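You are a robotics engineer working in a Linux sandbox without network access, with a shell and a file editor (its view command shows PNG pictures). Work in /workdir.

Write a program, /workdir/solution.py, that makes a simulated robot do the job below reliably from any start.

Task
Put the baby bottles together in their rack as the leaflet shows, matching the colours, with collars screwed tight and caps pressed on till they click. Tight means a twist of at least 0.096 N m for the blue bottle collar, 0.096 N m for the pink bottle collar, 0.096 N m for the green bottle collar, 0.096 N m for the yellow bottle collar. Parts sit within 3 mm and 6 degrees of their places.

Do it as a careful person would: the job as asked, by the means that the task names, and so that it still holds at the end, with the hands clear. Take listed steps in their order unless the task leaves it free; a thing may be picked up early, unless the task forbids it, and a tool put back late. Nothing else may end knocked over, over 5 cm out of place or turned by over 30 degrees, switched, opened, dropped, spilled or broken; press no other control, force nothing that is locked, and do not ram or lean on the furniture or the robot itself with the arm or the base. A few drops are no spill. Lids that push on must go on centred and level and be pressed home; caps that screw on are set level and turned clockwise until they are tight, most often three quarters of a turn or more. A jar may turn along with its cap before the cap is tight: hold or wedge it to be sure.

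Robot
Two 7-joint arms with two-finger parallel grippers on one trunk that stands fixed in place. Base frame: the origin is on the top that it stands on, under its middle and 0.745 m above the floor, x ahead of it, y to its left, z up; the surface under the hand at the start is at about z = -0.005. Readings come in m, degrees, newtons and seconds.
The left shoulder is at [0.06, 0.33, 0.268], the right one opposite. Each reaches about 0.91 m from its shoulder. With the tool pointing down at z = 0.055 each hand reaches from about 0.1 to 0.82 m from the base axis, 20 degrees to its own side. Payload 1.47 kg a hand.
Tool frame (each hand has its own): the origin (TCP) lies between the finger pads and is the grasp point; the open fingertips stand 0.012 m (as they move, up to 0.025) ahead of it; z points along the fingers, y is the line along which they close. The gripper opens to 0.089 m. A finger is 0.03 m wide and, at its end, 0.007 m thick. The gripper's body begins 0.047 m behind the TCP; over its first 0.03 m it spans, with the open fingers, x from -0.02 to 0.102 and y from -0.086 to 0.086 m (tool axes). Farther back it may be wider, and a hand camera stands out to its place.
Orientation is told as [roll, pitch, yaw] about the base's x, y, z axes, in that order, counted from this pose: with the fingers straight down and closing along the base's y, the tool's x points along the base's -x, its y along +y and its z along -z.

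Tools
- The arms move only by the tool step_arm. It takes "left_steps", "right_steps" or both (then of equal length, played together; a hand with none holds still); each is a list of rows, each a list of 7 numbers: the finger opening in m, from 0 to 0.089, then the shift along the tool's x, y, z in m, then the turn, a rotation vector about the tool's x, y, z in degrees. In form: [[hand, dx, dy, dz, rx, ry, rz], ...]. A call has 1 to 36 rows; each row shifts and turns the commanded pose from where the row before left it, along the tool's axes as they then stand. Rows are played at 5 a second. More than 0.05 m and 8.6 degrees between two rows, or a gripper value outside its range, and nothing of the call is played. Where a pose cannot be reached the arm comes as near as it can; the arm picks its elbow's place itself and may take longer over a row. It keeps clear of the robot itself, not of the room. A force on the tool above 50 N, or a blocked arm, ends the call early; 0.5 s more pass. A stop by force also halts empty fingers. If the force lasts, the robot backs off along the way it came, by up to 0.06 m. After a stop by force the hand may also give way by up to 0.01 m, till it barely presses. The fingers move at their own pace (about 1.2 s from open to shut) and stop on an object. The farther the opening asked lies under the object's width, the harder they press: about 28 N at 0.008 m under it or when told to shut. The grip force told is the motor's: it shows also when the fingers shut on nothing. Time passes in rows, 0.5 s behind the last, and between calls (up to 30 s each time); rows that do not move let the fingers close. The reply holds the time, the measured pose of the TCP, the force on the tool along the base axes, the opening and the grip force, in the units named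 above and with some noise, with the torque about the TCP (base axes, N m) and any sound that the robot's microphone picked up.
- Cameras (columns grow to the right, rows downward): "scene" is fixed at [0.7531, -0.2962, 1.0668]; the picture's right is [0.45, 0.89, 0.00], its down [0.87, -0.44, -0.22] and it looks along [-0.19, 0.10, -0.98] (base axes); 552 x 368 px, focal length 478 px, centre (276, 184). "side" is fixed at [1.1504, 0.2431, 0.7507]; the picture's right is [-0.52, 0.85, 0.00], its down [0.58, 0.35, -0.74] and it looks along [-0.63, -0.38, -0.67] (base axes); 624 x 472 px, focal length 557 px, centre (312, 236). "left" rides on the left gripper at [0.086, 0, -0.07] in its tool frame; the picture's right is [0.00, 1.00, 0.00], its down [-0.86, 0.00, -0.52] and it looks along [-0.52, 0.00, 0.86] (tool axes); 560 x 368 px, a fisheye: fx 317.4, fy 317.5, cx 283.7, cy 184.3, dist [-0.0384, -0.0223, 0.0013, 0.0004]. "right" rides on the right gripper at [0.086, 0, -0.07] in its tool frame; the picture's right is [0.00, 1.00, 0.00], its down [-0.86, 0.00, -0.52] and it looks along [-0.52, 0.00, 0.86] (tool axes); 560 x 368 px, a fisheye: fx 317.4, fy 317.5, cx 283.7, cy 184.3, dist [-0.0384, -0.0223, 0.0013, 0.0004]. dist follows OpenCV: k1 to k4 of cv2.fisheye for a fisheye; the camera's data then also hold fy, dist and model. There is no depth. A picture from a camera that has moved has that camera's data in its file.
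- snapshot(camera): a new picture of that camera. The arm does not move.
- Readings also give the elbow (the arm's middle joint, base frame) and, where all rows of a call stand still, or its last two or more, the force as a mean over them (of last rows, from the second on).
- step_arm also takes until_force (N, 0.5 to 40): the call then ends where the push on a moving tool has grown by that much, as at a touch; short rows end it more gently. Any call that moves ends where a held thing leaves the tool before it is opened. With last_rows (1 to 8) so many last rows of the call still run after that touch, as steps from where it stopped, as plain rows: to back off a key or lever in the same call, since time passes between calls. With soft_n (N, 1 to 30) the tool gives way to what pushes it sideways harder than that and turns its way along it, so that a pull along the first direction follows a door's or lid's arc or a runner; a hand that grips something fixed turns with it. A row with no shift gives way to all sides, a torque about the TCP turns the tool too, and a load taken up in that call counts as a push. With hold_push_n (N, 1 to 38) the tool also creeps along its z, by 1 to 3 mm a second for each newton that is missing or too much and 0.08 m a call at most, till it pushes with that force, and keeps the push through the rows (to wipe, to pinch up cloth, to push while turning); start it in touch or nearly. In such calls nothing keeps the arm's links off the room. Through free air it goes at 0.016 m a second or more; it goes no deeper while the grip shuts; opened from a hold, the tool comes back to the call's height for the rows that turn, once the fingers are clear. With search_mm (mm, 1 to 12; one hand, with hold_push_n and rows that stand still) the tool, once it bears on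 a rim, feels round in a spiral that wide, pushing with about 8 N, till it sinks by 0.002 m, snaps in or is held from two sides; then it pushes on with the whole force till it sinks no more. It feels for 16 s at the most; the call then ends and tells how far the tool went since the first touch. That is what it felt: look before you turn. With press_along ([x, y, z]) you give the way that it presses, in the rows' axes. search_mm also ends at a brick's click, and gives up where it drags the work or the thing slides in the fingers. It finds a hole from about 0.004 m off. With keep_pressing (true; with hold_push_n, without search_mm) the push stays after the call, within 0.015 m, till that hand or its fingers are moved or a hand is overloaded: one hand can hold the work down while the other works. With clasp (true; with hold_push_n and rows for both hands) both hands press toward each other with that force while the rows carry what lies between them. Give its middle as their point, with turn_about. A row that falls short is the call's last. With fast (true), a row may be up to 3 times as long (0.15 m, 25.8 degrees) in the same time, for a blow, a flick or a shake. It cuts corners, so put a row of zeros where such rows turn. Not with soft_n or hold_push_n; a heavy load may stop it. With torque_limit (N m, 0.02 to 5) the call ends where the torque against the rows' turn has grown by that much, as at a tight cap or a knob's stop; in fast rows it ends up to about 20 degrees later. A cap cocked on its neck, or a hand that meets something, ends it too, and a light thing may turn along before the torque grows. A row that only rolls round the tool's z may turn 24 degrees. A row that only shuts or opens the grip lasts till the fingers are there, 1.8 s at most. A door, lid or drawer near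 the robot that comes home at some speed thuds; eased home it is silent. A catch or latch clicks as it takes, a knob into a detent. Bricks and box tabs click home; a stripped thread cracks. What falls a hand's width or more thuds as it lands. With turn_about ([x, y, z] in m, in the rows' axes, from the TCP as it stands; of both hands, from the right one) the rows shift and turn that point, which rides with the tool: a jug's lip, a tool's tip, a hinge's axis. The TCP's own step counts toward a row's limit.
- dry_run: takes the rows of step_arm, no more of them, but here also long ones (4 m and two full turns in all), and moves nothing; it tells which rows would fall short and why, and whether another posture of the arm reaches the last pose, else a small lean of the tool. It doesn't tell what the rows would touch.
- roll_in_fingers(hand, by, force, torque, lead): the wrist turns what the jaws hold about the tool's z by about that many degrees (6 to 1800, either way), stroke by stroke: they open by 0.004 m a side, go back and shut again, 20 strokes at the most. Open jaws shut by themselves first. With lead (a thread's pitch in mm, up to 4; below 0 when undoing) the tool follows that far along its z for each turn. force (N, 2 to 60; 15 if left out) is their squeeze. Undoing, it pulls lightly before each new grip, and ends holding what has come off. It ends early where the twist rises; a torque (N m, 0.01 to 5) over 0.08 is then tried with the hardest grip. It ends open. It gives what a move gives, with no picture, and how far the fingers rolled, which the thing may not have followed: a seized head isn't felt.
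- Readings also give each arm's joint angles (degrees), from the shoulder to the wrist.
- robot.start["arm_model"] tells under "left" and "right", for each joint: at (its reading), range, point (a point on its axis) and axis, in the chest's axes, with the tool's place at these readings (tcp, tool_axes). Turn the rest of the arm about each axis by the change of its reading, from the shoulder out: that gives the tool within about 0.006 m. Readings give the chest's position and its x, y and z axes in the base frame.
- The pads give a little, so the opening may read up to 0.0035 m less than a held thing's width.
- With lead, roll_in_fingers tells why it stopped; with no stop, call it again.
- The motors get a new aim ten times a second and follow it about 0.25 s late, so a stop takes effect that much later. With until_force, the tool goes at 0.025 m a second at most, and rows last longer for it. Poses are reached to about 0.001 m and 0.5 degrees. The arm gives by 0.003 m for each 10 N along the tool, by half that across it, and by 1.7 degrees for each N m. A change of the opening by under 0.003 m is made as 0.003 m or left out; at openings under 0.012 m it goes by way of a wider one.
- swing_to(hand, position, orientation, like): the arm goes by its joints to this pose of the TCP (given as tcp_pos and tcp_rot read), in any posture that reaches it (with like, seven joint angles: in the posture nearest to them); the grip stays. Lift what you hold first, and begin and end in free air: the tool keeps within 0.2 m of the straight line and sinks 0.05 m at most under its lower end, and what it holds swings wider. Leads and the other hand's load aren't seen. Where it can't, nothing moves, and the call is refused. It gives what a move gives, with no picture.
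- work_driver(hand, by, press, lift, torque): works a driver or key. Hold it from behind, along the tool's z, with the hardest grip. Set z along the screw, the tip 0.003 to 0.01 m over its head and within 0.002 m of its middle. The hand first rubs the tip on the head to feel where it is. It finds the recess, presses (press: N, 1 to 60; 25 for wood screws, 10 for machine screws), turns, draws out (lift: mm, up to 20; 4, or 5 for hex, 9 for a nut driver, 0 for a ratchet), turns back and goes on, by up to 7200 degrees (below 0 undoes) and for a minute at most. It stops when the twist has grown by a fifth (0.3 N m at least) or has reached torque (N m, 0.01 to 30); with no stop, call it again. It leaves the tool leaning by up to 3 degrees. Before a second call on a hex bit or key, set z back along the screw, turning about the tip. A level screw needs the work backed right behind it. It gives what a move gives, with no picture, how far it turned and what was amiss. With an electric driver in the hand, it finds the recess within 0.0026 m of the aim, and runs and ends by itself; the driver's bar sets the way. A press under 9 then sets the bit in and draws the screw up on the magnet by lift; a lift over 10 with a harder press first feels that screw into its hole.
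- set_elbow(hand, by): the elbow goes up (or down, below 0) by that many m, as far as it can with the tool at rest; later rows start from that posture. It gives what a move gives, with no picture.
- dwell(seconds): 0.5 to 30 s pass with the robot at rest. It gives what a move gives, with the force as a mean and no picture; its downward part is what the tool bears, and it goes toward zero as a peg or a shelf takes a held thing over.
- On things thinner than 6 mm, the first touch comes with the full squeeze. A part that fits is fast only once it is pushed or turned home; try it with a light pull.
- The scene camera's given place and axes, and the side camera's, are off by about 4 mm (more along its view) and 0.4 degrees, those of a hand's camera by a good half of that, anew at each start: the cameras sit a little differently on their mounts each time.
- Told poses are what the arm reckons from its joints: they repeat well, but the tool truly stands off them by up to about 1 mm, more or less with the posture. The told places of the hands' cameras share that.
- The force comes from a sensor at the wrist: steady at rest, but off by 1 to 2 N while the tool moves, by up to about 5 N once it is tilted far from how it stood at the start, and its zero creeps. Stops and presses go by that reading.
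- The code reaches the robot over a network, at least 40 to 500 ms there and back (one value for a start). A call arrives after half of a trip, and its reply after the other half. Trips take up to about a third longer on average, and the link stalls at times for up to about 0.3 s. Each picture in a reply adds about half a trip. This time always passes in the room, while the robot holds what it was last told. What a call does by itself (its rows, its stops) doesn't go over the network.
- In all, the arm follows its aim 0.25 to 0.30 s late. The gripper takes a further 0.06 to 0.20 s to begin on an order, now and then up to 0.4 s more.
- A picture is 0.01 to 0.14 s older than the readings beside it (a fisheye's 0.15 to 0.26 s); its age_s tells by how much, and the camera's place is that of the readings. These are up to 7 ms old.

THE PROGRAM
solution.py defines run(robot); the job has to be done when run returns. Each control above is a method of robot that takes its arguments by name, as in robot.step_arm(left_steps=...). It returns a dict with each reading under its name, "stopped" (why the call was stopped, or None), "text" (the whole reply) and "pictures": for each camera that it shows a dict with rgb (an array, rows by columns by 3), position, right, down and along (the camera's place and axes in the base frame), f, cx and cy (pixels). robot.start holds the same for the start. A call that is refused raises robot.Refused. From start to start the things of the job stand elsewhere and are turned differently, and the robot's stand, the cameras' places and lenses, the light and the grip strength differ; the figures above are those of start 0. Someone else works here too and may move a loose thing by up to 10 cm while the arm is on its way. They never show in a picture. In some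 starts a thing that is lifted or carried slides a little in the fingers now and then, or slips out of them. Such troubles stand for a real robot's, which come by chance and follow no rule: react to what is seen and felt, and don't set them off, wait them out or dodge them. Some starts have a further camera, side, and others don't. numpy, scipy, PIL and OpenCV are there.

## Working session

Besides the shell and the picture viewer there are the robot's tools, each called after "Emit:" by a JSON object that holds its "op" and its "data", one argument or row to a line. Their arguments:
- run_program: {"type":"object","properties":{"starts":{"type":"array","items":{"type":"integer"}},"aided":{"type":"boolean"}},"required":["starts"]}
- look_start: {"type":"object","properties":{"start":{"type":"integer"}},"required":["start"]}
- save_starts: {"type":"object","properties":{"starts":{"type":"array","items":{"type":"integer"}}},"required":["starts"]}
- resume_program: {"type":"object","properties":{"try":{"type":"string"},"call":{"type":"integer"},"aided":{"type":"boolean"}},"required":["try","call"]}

Start 0 reads:
time: 0.0
left_tcp_pos: [0.4619, -0.0306, 0.3271]
left_tcp_rot: [0.0, 0.0, 0.0]
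left_contact_force: [0.0, 0.0, 0.0]
left_torque: [0.0, 0.0, 0.0]
left_width: 0.0887
left_gripper_force: 0.1
left_joint angles: [29.4, 12.7, 14.5, 85.3, -3.2, 82.4, -136.0]
left_elbow: [0.153, 0.2621, 0.5431]
right_tcp_pos: [0.4082, -0.4999, 0.2518]
right_tcp_rot: [0.1, 0.2, 0.1]
right_contact_force: [0.0, 0.0, 0.0]
right_torque: [0.0, 0.0, 0.0]
right_width: 0.0887
right_gripper_force: 0.2
right_joint angles: [-64.6, -20.4, 34.4, 129.7, 12.2, 68.0, 143.3]
right_elbow: [0.0602, -0.262, 0.5579]
chest position: [-0.0001, 0.0, 0.2681]
chest axes: [[1.0, -0.0002, 0.0], [0.0002, 1.0, 0.0], [0.0, 0.0, 1.0]]
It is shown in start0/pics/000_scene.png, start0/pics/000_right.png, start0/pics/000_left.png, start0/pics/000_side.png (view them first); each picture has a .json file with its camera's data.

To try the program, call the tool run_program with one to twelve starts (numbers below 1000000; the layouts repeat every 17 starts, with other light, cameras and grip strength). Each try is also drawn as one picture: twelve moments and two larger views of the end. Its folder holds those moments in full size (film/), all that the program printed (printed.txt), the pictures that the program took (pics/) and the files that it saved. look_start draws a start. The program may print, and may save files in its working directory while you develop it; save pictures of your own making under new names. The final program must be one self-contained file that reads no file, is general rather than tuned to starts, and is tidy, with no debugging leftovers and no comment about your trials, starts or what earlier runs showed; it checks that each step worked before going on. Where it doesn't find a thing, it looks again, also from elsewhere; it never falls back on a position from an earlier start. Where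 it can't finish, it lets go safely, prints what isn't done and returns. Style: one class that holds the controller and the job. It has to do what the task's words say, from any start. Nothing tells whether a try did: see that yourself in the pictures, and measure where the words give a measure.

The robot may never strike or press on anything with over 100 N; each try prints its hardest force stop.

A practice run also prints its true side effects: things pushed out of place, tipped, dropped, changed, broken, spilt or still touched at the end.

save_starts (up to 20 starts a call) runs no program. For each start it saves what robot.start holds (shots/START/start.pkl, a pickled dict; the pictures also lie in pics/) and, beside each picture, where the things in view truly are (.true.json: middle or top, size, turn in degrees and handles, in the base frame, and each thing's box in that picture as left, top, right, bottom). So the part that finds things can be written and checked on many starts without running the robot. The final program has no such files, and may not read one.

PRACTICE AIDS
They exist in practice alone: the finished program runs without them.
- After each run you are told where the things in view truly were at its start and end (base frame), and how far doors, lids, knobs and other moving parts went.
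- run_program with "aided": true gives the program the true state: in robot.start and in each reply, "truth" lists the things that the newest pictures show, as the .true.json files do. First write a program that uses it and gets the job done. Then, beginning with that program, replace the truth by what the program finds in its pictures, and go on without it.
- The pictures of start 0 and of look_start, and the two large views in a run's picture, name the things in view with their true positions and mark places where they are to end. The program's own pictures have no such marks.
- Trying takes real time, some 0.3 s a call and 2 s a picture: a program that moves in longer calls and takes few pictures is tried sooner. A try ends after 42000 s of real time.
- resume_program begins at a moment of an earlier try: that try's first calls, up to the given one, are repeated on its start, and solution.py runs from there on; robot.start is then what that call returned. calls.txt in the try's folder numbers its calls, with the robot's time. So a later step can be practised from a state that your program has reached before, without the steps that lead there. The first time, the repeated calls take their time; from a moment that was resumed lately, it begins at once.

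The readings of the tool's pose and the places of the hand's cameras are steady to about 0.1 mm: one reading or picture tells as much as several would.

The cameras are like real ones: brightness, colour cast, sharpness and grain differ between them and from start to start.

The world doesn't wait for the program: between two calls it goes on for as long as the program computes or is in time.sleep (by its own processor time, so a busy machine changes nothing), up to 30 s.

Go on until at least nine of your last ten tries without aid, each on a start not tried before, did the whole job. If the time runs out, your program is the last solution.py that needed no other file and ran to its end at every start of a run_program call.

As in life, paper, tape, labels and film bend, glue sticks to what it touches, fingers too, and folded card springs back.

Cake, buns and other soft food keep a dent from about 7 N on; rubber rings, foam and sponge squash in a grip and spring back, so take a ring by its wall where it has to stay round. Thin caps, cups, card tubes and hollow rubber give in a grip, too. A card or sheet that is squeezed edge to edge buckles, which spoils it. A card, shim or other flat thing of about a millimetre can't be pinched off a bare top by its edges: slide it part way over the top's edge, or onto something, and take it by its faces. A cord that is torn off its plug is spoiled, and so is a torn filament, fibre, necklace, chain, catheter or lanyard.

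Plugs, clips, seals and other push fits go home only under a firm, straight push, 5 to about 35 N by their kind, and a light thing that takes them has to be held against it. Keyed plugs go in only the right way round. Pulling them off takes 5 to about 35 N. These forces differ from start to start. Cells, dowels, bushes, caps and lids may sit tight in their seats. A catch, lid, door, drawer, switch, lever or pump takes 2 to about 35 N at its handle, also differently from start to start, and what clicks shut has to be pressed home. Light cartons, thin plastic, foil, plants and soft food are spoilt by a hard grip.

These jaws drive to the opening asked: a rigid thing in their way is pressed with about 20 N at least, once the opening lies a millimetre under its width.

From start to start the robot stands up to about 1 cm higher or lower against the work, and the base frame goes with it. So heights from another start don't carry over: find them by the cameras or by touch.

```bash
cd /workdir; ls -laR . | head -50; cat start0/pics/*.json; nproc; python3 -V; python3 -c "import cv2, scipy, numpy; print(cv2.__version__, scipy.__version__, numpy.__version__)"
```

```text
.:
total 16
drwxr-xr-x  4 agent agent 4096 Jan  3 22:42 .
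drwxr-xr-x 22 root  root  4096 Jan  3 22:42 ..
drwxr-xr-x  2 agent agent 4096 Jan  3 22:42 pics
drwxr-xr-x  3 agent agent 4096 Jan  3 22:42 start0

./pics:
total 8
drwxr-xr-x 2 agent agent 4096 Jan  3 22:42 .
drwxr-xr-x 4 agent agent 4096 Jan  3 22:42 ..

./start0:
total 12
drwxr-xr-x 3 agent agent 4096 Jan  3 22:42 .
drwxr-xr-x 4 agent agent 4096 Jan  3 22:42 ..
drwxr-xr-x 2 agent agent 4096 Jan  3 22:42 pics

./start0/pics:
total 1444
drwxr-xr-x 2 agent agent   4096 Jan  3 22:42 .
drwxr-xr-x 3 agent agent   4096 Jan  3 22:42 ..
-rw-r--r-- 1 agent agent    273 Jan  1  1970 000_left.json
-rw-r--r-- 1 agent agent 306353 Jan  1  1970 000_left.png
-rw-r--r-- 1 agent agent    272 Jan  1  1970 000_right.json
-rw-r--r-- 1 agent agent 343897 Jan  1  1970 000_right.png
-rw-r--r-- 1 agent agent    197 Jan  1  1970 000_scene.json
-rw-r--r-- 1 agent agent 311352 Jan  1  1970 000_scene.png
-rw-r--r-- 1 agent agent    197 Jan  1  1970 000_side.json
-rw-r--r-- 1 agent agent 484733 Jan  1  1970 000_side.png
{"position": [0.3763, -0.0304, 0.3974], "right": [0.0012, 1.0, 0.0009], "down": [0.8561, -0.0015, 0.5168], "along": [0.5168, 0.0002, -0.8561], "f": 317.4, "cx": 283.7, "cy": 184.3, "fy": 317.5, "dist": [-0.0384, -0.0223, 0.0013, 0.0004], "model": "fisheye", "age_s": 0.201}{"position": [0.3207, -0.4993, 0.3229], "right": [-0.0004, 1.0, 0.0022], "down": [0.8577, -0.0008, 0.514], "along": [0.514, 0.0021, -0.8577], "f": 317.4, "cx": 283.7, "cy": 184.3, "fy": 317.5, "dist": [-0.0384, -0.0223, 0.0013, 0.0004], "model": "fisheye", "age_s": 0.211}{"position": [0.7531, -0.2962, 1.0668], "right": [0.4531, 0.8915, 0.0], "down": [0.8699, -0.4421, -0.2186], "along": [-0.1949, 0.099, -0.9758], "f": 477.9, "cx": 276.0, "cy": 184.0, "age_s": 0.063}{"position": [1.1504, 0.2431, 0.7507], "right": [-0.5199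, 0.8542, 0.0], "down": [0.5755, 0.3502, -0.739], "along": [-0.6313, -0.3842, -0.6737], "f": 556.7, "cx": 312.0, "cy": 236.0, "age_s": 0.086}2
Python 3.13.15
4.12.0 1.16.1 2.3.5
```

View /workdir/start0/pics/000_scene.png

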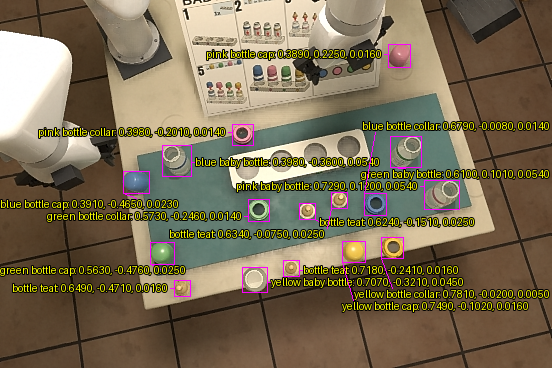

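View /workdir/start0/pics/000_side.png

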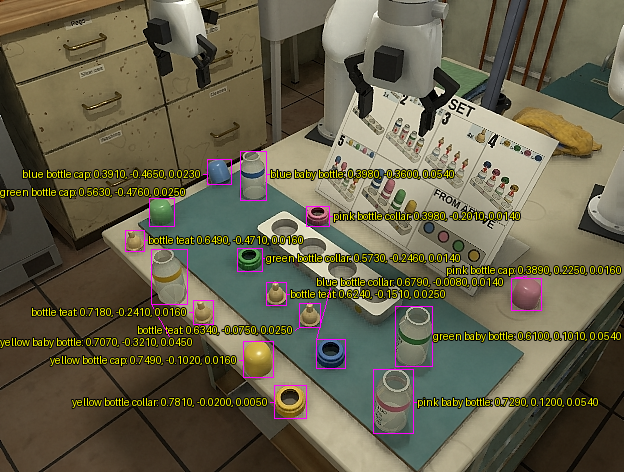

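View /workdir/start0/pics/000_left.png

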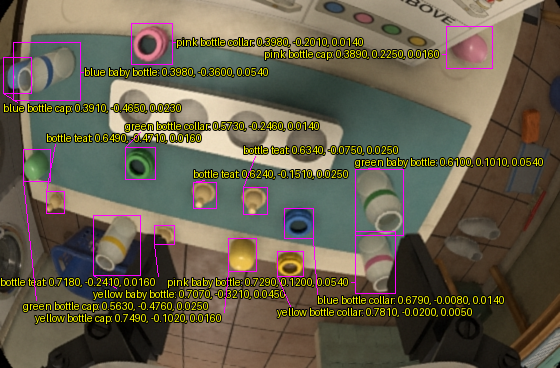

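View /workdir/start0/pics/000_right.png

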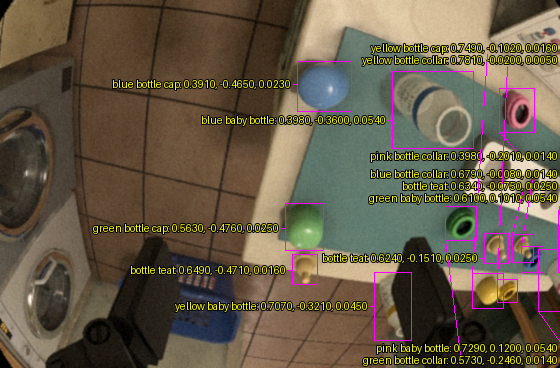

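Emit:
{"op": "save_starts", "data": {
  "starts": [0,1,2,3,4,5,6,7,8,9,10,11,12,13,14,15,16]
}}

```text
shots/0: start.pkl, pics/000_scene.true.json, pics/000_right.true.json, pics/000_left.true.json, pics/000_side.true.json
shots/1: start.pkl, pics/000_scene.true.json, pics/000_right.true.json, pics/000_left.true.json, pics/000_side.true.json
shots/2: start.pkl, pics/000_scene.true.json, pics/000_right.true.json, pics/000_left.true.json, pics/000_side.true.json
shots/3: start.pkl, pics/000_scene.true.json, pics/000_right.true.json, pics/000_left.true.json, pics/000_side.true.json
shots/4: start.pkl, pics/000_scene.true.json, pics/000_right.true.json, pics/000_left.true.json, pics/000_side.true.json
shots/5: start.pkl, pics/000_scene.true.json, pics/000_right.true.json, pics/000_left.true.json, pics/000_side.true.json
shots/6: start.pkl, pics/000_scene.true.json, pics/000_right.true.json, pics/000_left.true.json, pics/000_side.true.json
shots/7: start.pkl, pics/000_scene.true.json, pics/000_right.true.json, pics/000_left.true.json, pics/000_side.true.json
shots/8: start.pkl, pics/000_scene.true.json, pics/000_right.true.json, pics/000_left.true.json, pics/000_side.true.json
shots/9: start.pkl, pics/000_scene.true.json, pics/000_right.true.json, pics/000_left.true.json, pics/000_side.true.json
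shots/10: start.pkl, pics/000_scene.true.json, pics/000_right.true.json, pics/000_left.true.json, pics/000_side.true.json
shots/11: start.pkl, pics/000_scene.true.json, pics/000_right.true.json, pics/000_left.true.json, pics/000_side.true.json
shots/12: start.pkl, pics/000_scene.true.json, pics/000_right.true.json, pics/000_left.true.json, pics/000_side.true.json
shots/13: start.pkl, pics/000_scene.true.json, pics/000_right.true.json, pics/000_left.true.json, pics/000_side.true.json
shots/14: start.pkl, pics/000_scene.true.json, pics/000_right.true.json, pics/000_left.true.json, pics/000_side.true.json
shots/15: start.pkl, pics/000_scene.true.json, pics/000_right.true.json, pics/000_left.true.json, pics/000_side.true.json
shots/16: start.pkl, pics/000_scene.true.json, pics/000_right.true.json, pics/000_left.true.json, pics/000_side.true.json
```

```bash
cd /workdir; ls shots/0 shots/0/pics; cat shots/0/pics/000_scene.true.json; echo; python3 -c "
import pickle
d=pickle.load(open('shots/0/start.pkl','rb'))
for k,v in d.items():
    if k=='pictures':
        for c,p in v.items(): print(c,{a:(b if a!='rgb' else b.shape) for a,b in p.items()})
    else: print(k,':',v)
"
```

```text
shots/0:
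pics
start.pkl

shots/0/pics:
000_left.json
000_left.png
000_left.true.json
000_right.json
000_right.png
000_right.true.json
000_scene.json
000_scene.png
000_scene.true.json
000_side.json
000_side.png
000_side.true.json
{"time_s": 0.0, "things": [{"name": "blue baby bottle", "centre": [0.398, -0.36, 0.054], "size": [0.05, 0.05, 0.099], "yaw": -20.0, "tilt": 0, "foot_top_z": [0.004, 0.103], "box": [162, 145, 191, 176]}, {"name": "bottle teat", "centre": [0.649, -0.471, 0.016], "size": [0.036, 0.035, 0.042], "yaw": -109.0, "tilt": 0, "foot_top_z": [-0.005, 0.037], "box": [174, 280, 190, 296]}, {"name": "pink baby bottle", "centre": [0.729, 0.12, 0.054], "size": [0.05, 0.05, 0.099], "yaw": 67.0, "tilt": 0, "foot_top_z": [0.004, 0.103], "box": [424, 180, 459, 209]}, {"name": "bottle teat", "centre": [0.624, -0.151, 0.025], "size": [0.036, 0.035, 0.042], "yaw": -141.0, "tilt": 0, "foot_top_z": [0.004, 0.046], "box": [299, 203, 315, 219]}, {"name": "green baby bottle", "centre": [0.61, 0.101, 0.054], "size": [0.05, 0.05, 0.099], "yaw": 37.0, "tilt": 0, "foot_top_z": [0.004, 0.103], "box": [390, 136, 421, 167]}, {"name": "bottle teat", "centre": [0.634, -0.075, 0.025], "size": [0.036, 0.035, 0.042], "yaw": -163.0, "tilt": 0, "foot_top_z": [0.004, 0.046], "box": [331, 192, 347, 208]}, {"name": "yellow baby bottle", "centre": [0.707, -0.321, 0.045], "size": [0.05, 0.05, 0.099], "yaw": -22.0, "tilt": 0, "foot_top_z": [-0.005, 0.094], "box": [242, 267, 267, 292]}, {"name": "bottle teat", "centre": [0.718, -0.241, 0.016], "size": [0.036, 0.035, 0.042], "yaw": 175.0, "tilt": 0, "foot_top_z": [-0.005, 0.037], "box": [283, 260, 299, 276]}, {"name": "blue bottle collar", "centre": [0.679, -0.008, 0.014], "size": [0.047, 0.047, 0.019], "yaw": 168.0, "tilt": 0, "foot_top_z": [0.004, 0.023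], "box": [364, 193, 386, 215]}, {"name": "blue bottle cap", "centre": [0.391, -0.465, 0.023], "size": [0.046, 0.046, 0.042], "yaw": -25.0, "tilt": 22, "foot_top_z": [-0.006, 0.053], "box": [123, 171, 149, 193]}, {"name": "pink bottle collar", "centre": [0.398, -0.201, 0.014], "size": [0.047, 0.047, 0.019], "yaw": -152.0, "tilt": 0, "foot_top_z": [0.004, 0.023], "box": [232, 124, 253, 145]}, {"name": "pink bottle cap", "centre": [0.389, 0.225, 0.016], "size": [0.046, 0.046, 0.042], "yaw": 108.0, "tilt": 0, "foot_top_z": [-0.005, 0.037], "box": [388, 44, 410, 67]}, {"name": "green bottle collar", "centre": [0.573, -0.246, 0.014], "size": [0.047, 0.047, 0.019], "yaw": -99.0, "tilt": 0, "foot_top_z": [0.004, 0.023], "box": [248, 199, 269, 221]}, {"name": "green bottle cap", "centre": [0.563, -0.476, 0.025], "size": [0.046, 0.046, 0.042], "yaw": -19.0, "tilt": 0, "foot_top_z": [0.004, 0.046], "box": [150, 242, 174, 264]}, {"name": "yellow bottle collar", "centre": [0.781, -0.02, 0.005], "size": [0.047, 0.047, 0.019], "yaw": -142.0, "tilt": 0, "foot_top_z": [-0.005, 0.014], "box": [381, 237, 403, 258]}, {"name": "yellow bottle cap", "centre": [0.749, -0.102, 0.016], "size": [0.046, 0.046, 0.042], "yaw": 97.0, "tilt": 0, "foot_top_z": [-0.005, 0.037], "box": [342, 241, 365, 262]}]}
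stopped : None
text : time: 0.0
left_tcp_pos: [0.4619, -0.0306, 0.3271]
left_tcp_rot: [0.0, 0.0, 0.0]
left_contact_force: [0.0, 0.0, 0.0]
left_torque: [0.0, 0.0, 0.0]
left_width: 0.0887
left_gripper_force: 0.1
left_joint angles: [29.4, 12.7, 14.5, 85.3, -3.2, 82.4, -136.0]
left_elbow: [0.153, 0.2621, 0.5431]
right_tcp_pos: [0.4082, -0.4999, 0.2518]
right_tcp_rot: [0.1, 0.2, 0.1]
right_contact_force: [0.0, 0.0, 0.0]
right_torque: [0.0, 0.0, 0.0]
right_width: 0.0887
right_gripper_force: 0.2
right_joint angles: [-64.6, -20.4, 34.4, 129.7, 12.2, 68.0, 143.3]
right_elbow: [0.0602, -0.262, 0.5579]
chest position: [-0.0001, 0.0, 0.2681]
chest axes: [[1.0, -0.0002, 0.0], [0.0002, 1.0, 0.0], [0.0, 0.0, 1.0]]
time : 0.0
left_tcp_pos : [0.4619, -0.0306, 0.3271]
left_tcp_rot : [0.0, 0.0, 0.0]
left_contact_force : [0.0, 0.0, 0.0]
left_torque : [0.0, 0.0, 0.0]
left_width : 0.0887
left_gripper_force : 0.1
left_joint angles : [29.4, 12.7, 14.5, 85.3, -3.2, 82.4, -136.0]
left_elbow : [0.153, 0.2621, 0.5431]
right_tcp_pos : [0.4082, -0.4999, 0.2518]
right_tcp_rot : [0.1, 0.2, 0.1]
right_contact_force : [0.0, 0.0, 0.0]
right_torque : [0.0, 0.0, 0.0]
right_width : 0.0887
right_gripper_force : 0.2
right_joint angles : [-64.6, -20.4, 34.4, 129.7, 12.2, 68.0, 143.3]
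right_elbow : [0.0602, -0.262, 0.5579]
chest position : [-0.0001, 0.0, 0.2681]
chest axes : [[1.0, -0.0002, 0.0], [0.0002, 1.0, 0.0], [0.0, 0.0, 1.0]]
scene {'position': array([ 0.7531, -0.2962,  1.0668]), 'right': array([0.4531, 0.8915, 0.    ]), 'down': array([ 0.8699, -0.4421, -0.2186]), 'along': array([-0.1949,  0.099 , -0.9758]), 'f': 477.9, 'cx': 276.0, 'cy': 184.0, 'age_s': 0.063, 'rgb': (368, 552, 3)}
right {'position': array([ 0.3207, -0.4993,  0.3229]), 'right': array([-4.0e-04,  1.0e+00,  2.2e-03]), 'down': array([ 8.577e-01, -8.000e-04,  5.140e-01]), 'along': array([ 0.514 ,  0.0021, -0.8577]), 'f': 317.4, 'cx': 283.7, 'cy': 184.3, 'fy': 317.5, 'dist': array([-0.0384, -0.0223,  0.0013,  0.0004]), 'model': 'fisheye', 'age_s': 0.211, 'rgb': (368, 560, 3)}
left {'position': array([ 0.3763, -0.0304,  0.3974]), 'right': array([1.2e-03, 1.0e+00, 9.0e-04]), 'down': array([ 0.8561, -0.0015,  0.5168]), 'along': array([ 5.168e-01,  2.000e-04, -8.561e-01]), 'f': 317.4, 'cx': 283.7, 'cy': 184.3, 'fy': 317.5, 'dist': array([-0.0384, -0.0223,  0.0013,  0.0004]), 'model': 'fisheye', 'age_s': 0.201, 'rgb': (368, 560, 3)}
side {'position': array([1.1504, 0.2431, 0.7507]), 'right': array([-0.5199,  0.8542,  0.    ]), 'down': array([ 0.5755,  0.3502, -0.739 ]), 'along': array([-0.6313, -0.3842, -0.6737]), 'f': 556.7, 'cx': 312.0, 'cy': 236.0, 'age_s': 0.086, 'rgb': (472, 624, 3)}
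arm_model : {'left': {'at': [29.44, 12.71, 14.54, 85.33, -3.2, 82.35, -135.95], 'range': [[-175.0, 175.0], [-116.0, 118.0], [-175.0, 175.0], [-3.0, 181.0], [-175.0, 175.0], [-95.0, 178.0], [-175.0, 175.0]], 'point': [[0.06, 0.33, 0.0], [0.06, 0.33, 0.0], [0.1161, 0.2983, 0.2859], [0.1528, 0.2625, 0.2747], [0.4072, 0.0224, 0.3059], [0.4072, 0.0224, 0.3059], [0.4618, -0.0305, 0.2089]], 'axis': [[0.0, 0.0, -1.0], [0.4915, 0.8709, 0.0], [-0.1916, 0.1081, -0.9755], [0.689, 0.7226, -0.0552], [-0.7122, 0.6893, 0.1328], [0.6955, 0.7186, 0.0001], [-0.0003, 0.0001, 1.0]], 'slides': [False, False, False, False, False, False, False], 'tcp': [0.4618, -0.0305, 0.0591], 'tool_axes': [[-1.0, 0.0003, -0.0003], [0.0003, 1.0, -0.0001], [0.0003, -0.0001, -1.0]]}, 'right': {'at': [-64.58, -20.38, 34.37, 129.66, 12.19, 68.03, 143.35], 'range': [[-175.0, 175.0], [-116.0, 118.0], [-175.0, 175.0], [-3.0, 181.0], [-175.0, 175.0], [-95.0, 178.0], [-175.0, 175.0]], 'point': [[0.06, -0.33, 0.0], [0.06, -0.33, 0.0], [0.0162, -0.2378, 0.2747], [0.0604, -0.2618, 0.2898], [0.3478, -0.4547, 0.2308], [0.3478, -0.4547, 0.2308], [0.4086, -0.4999, 0.1336]], 'axis': [[0.0, 0.0, 1.0], [0.9032, 0.4292, 0.0], [-0.1495, 0.3146, 0.9374], [0.5183, 0.8323, -0.1966], [0.7436, -0.5522, -0.377], [0.5958, 0.8031, -0.001], [-0.0031, 0.001, -1.0]], 'slides': [False, False, False, False, False, False, False], 'tcp': [0.4081, -0.4998, -0.0162], 'tool_axes': [[-1.0, -0.0014, 0.0031], [-0.0014, 1.0, 0.001], [-0.0031, 0.001, -1.0]]}}
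```

```bash
cd /workdir; mkdir -p dev; cat > dev/a.py <<'E'
import pickle, numpy as np, cv2, json
def load(s): return pickle.load(open(f'shots/{s}/start.pkl','rb'))
for cam,sc in (('side',0.85),('scene',1.0)):
  for k,grp in enumerate((range(0,9),range(9,17))):
    ims=[]
    for s in grp:
        d=load(s); im=d['pictures'][cam]['rgb'].copy()
        im=cv2.resize(im,(624,472) if cam=='side' else (552,368))
        cv2.putText(im,str(s),(5,25),0,1,(255,255,0),2)
        ims.append(im)
    while len(ims)<9: ims.append(ims[0]*0)
    M=np.vstack([np.hstack(ims[i*3:i*3+3]) for i in range(3)])
    cv2.imwrite(f'dev/m_{cam}{k}.png',M[:,:,::-1])
d=load(0)
im=d['pictures']['side']['rgb']
cv2.imwrite('dev/z.png',cv2.resize(im,None,fx=3,fy=3,interpolation=cv2.INTER_CUBIC)[:,:,::-1])
for s in range(17):
    d=load(s)
    print(s,d['left_tcp_pos'],d['left_tcp_rot'],d['right_tcp_pos'],d['right_tcp_rot'],d['chest position'],{c:(p['rgb'].shape[:2],p['f'],np.round(p['position'],2).tolist()) for c,p in d['pictures'].items()})
E
python3 dev/a.py
```

```text
0 [0.4619, -0.0306, 0.3271] [0.0, 0.0, 0.0] [0.4082, -0.4999, 0.2518] [0.1, 0.2, 0.1] [-0.0001, 0.0, 0.2681] {'scene': ((368, 552), 477.9, [0.75, -0.3, 1.07]), 'right': ((368, 560), 317.4, [0.32, -0.5, 0.32]), 'left': ((368, 560), 317.4, [0.38, -0.03, 0.4]), 'side': ((472, 624), 556.7, [1.15, 0.24, 0.75])}
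1 [0.511, 0.0152, 0.3132] [0.0, 0.0, 0.0] [0.4072, -0.3453, 0.3134] [-0.1, -0.1, 0.0] [0.0001, -0.0001, 0.2678] {'scene': ((368, 552), 421.5, [0.82, -0.24, 1.01]), 'right': ((368, 560), 317.4, [0.32, -0.34, 0.38]), 'left': ((368, 560), 317.4, [0.43, 0.02, 0.38]), 'side': ((472, 624), 648.4, [0.81, -1.07, 0.85])}
2 [0.3796, 0.0981, 0.3196] [-0.1, 0.0, 0.1] [0.4114, -0.2109, 0.2672] [0.0, 0.0, 0.0] [-0.0001, -0.0001, 0.268] {'scene': ((368, 552), 334.6, [0.66, 0.19, 1.07]), 'right': ((368, 560), 317.4, [0.32, -0.21, 0.34]), 'left': ((368, 560), 317.4, [0.29, 0.1, 0.39]), 'side': ((472, 624), 520.5, [1.01, -0.41, 0.83])}
3 [0.3742, 0.1159, 0.3069] [0.0, 0.0, 0.0] [0.5496, -0.3302, 0.307] [0.0, -0.1, -0.1] [-0.0002, -0.0001, 0.2681] {'scene': ((368, 552), 409.3, [0.75, 0.3, 1.04]), 'right': ((368, 560), 317.4, [0.46, -0.33, 0.38]), 'left': ((368, 560), 317.4, [0.29, 0.12, 0.38]), 'side': ((472, 624), 633.5, [0.96, -0.32, 0.86])}
4 [0.4448, 0.1276, 0.2522] [0.0, 0.0, 0.0] [0.4402, -0.3021, 0.2728] [0.0, 0.0, 0.1] [-0.0001, 0.0, 0.2681] {'scene': ((368, 552), 378.7, [0.78, -0.03, 1.11]), 'right': ((368, 560), 317.4, [0.35, -0.3, 0.34]), 'left': ((368, 560), 317.4, [0.36, 0.13, 0.32]), 'side': ((472, 624), 563.9, [1.06, -0.65, 0.66])}
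5 [0.3869, 0.0609, 0.3236] [0.0, 0.0, 0.0] [0.5495, -0.3298, 0.3237] [0.0, 0.0, 0.0] [-0.0001, 0.0001, 0.2682] {'scene': ((368, 552), 398.1, [0.78, 0.1, 1.03]), 'right': ((368, 560), 317.4, [0.46, -0.33, 0.39]), 'left': ((368, 560), 317.4, [0.3, 0.06, 0.39]), 'side': ((472, 624), 593.0, [0.98, -0.73, 0.68])}
6 [0.3746, 0.1149, 0.3493] [0.0, 0.0, 0.1] [0.3938, -0.2433, 0.2968] [0.1, -0.2, 0.0] [0.0003, 0.0001, 0.268] {'scene': ((368, 552), 433.1, [0.82, -0.06, 1.14]), 'right': ((368, 560), 317.4, [0.31, -0.24, 0.37]), 'left': ((368, 560), 317.4, [0.29, 0.11, 0.42]), 'side': ((472, 624), 517.2, [1.01, 0.54, 0.92])}
7 [0.4617, 0.0395, 0.2577] [-0.1, -0.1, -0.1] [0.3466, -0.4057, 0.3441] [-0.1, 0.0, 0.1] [-0.0, -0.0, 0.2681] {'scene': ((368, 552), 414.0, [0.71, -0.28, 1.02]), 'right': ((368, 560), 317.4, [0.26, -0.41, 0.42]), 'left': ((368, 560), 317.4, [0.38, 0.04, 0.33]), 'side': ((472, 624), 648.4, [1.25, 0.16, 1.14])}
8 [0.3903, 0.0392, 0.3315] [-0.1, -0.1, 0.1] [0.3693, -0.2781, 0.331] [0.0, 0.0, 0.0] [-0.0001, 0.0001, 0.268] {'scene': ((368, 552), 338.6, [0.76, -0.18, 1.05]), 'right': ((368, 560), 317.4, [0.28, -0.28, 0.4]), 'left': ((368, 560), 317.4, [0.3, 0.04, 0.4]), 'side': ((472, 624), 648.1, [1.18, 0.69, 1.0])}
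9 [0.3879, 0.0507, 0.2829] [0.0, 0.0, 0.0] [0.4312, -0.2972, 0.3362] [0.0, -0.1, 0.0] [-0.0, -0.0, 0.268] {'scene': ((368, 552), 454.3, [0.87, -0.13, 1.07]), 'right': ((368, 560), 317.4, [0.34, -0.3, 0.41]), 'left': ((368, 560), 317.4, [0.3, 0.05, 0.35]), 'side': ((472, 624), 648.4, [1.06, -0.73, 1.2])}
10 [0.4622, 0.013, 0.3359] [0.1, 0.1, -0.1] [0.4519, -0.4546, 0.2547] [0.0, 0.0, -0.1] [0.0001, -0.0, 0.2681] {'scene': ((368, 552), 417.1, [0.91, -0.03, 1.03]), 'right': ((368, 560), 317.4, [0.36, -0.45, 0.33]), 'left': ((368, 560), 317.4, [0.38, 0.01, 0.41]), 'side': ((472, 624), 484.9, [0.84, 0.57, 0.74])}
11 [0.3909, 0.0323, 0.3148] [0.0, -0.1, 0.1] [0.365, -0.2843, 0.3187] [-0.1, 0.0, 0.0] [-0.0001, 0.0001, 0.2681] {'scene': ((368, 552), 391.2, [0.71, -0.04, 1.1]), 'right': ((368, 560), 317.4, [0.28, -0.28, 0.39]), 'left': ((368, 560), 317.4, [0.31, 0.03, 0.39]), 'side': ((472, 624), 471.1, [0.95, 0.48, 0.82])}
12 [0.3613, 0.1496, 0.3286] [-0.1, 0.1, 0.1] [0.3606, -0.1528, 0.3473] [0.0, 0.0, 0.0] [0.0001, 0.0, 0.268] {'scene': ((368, 552), 363.1, [0.92, 0.24, 1.05]), 'right': ((368, 560), 317.4, [0.27, -0.15, 0.42]), 'left': ((368, 560), 317.4, [0.28, 0.15, 0.4]), 'side': ((472, 624), 522.0, [1.1, 0.75, 0.67])}
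13 [0.4545, 0.0873, 0.262] [0.0, 0.0, 0.0] [0.4337, -0.3299, 0.2616] [0.0, 0.0, 0.0] [-0.0002, 0.0001, 0.2681] {'scene': ((368, 552), 357.8, [0.86, 0.25, 1.01]), 'right': ((368, 560), 317.4, [0.35, -0.33, 0.33]), 'left': ((368, 560), 317.4, [0.37, 0.09, 0.33]), 'side': ((472, 624), 564.8, [0.88, -0.56, 0.82])}
14 [0.4463, 0.1211, 0.2582] [0.0, 0.1, 0.0] [0.3615, -0.2887, 0.3224] [0.0, 0.0, 0.1] [0.0, -0.0, 0.268] {'scene': ((368, 552), 355.6, [0.83, -0.09, 1.06]), 'right': ((368, 560), 317.4, [0.27, -0.29, 0.39]), 'left': ((368, 560), 317.4, [0.36, 0.12, 0.33]), 'side': ((472, 624), 514.5, [0.88, 0.69, 0.69])}
15 [0.3791, 0.1006, 0.302] [-0.1, -0.1, 0.1] [0.4006, -0.2313, 0.3075] [0.0, 0.0, 0.1] [0.0001, -0.0002, 0.2677] {'scene': ((368, 552), 377.2, [0.72, -0.06, 1.06]), 'right': ((368, 560), 317.4, [0.31, -0.23, 0.38]), 'left': ((368, 560), 317.4, [0.29, 0.1, 0.37]), 'side': ((472, 624), 553.9, [0.99, -0.54, 0.82])}
16 [0.446, 0.1235, 0.2781] [0.0, 0.0, 0.0] [0.4143, -0.3365, 0.2522] [0.0, -0.1, 0.0] [-0.0001, -0.0002, 0.268] {'scene': ((368, 552), 444.8, [0.94, -0.08, 1.01]), 'right': ((368, 560), 317.4, [0.33, -0.34, 0.32]), 'left': ((368, 560), 317.4, [0.36, 0.12, 0.35]), 'side': ((472, 624), 494.5, [0.81, 0.64, 0.66])}
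```

View /workdir/dev/z.png

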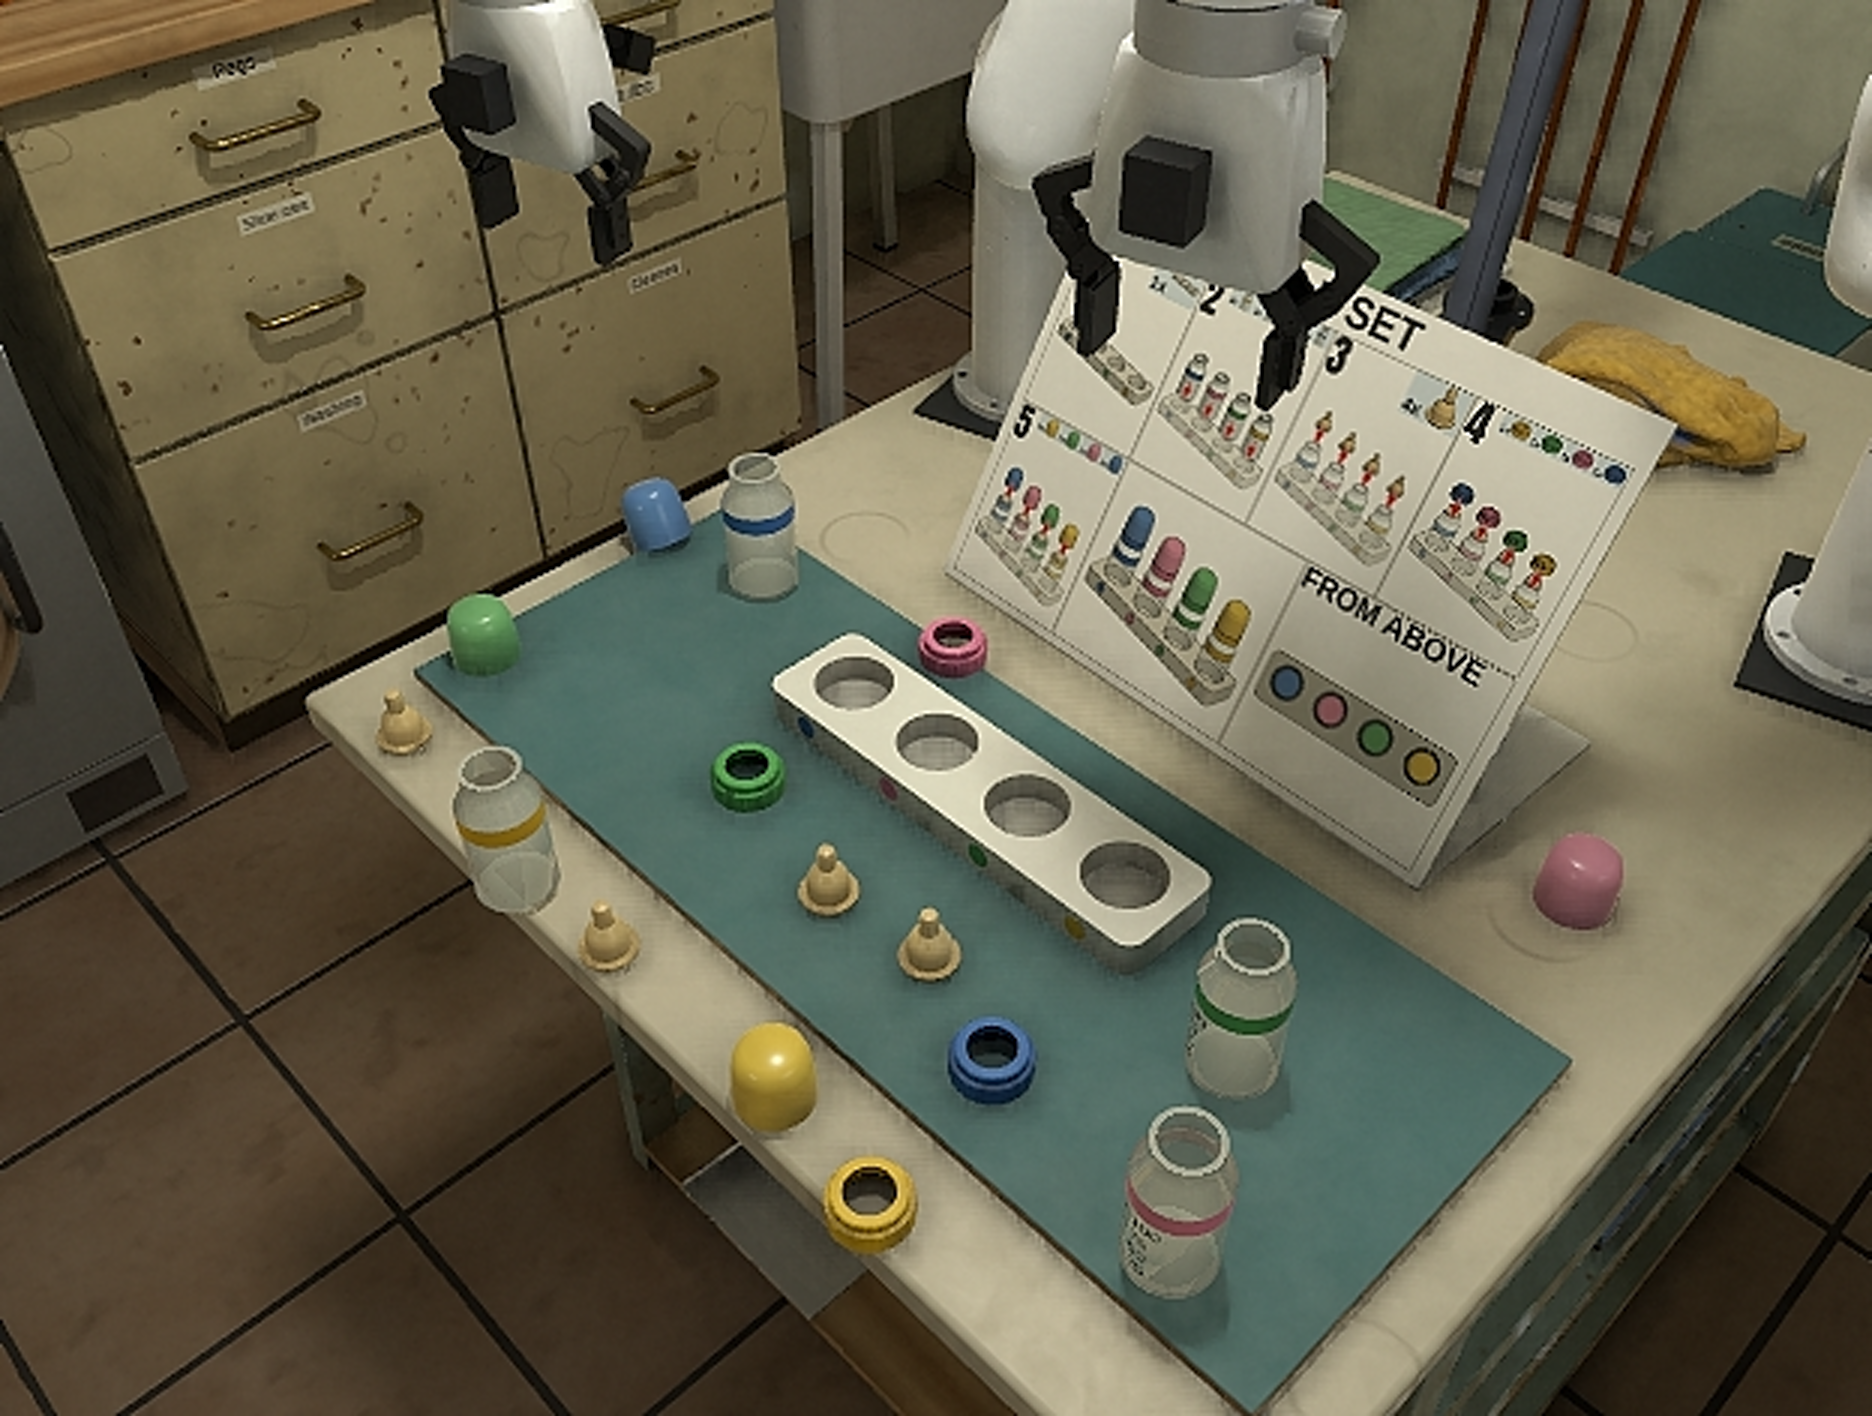

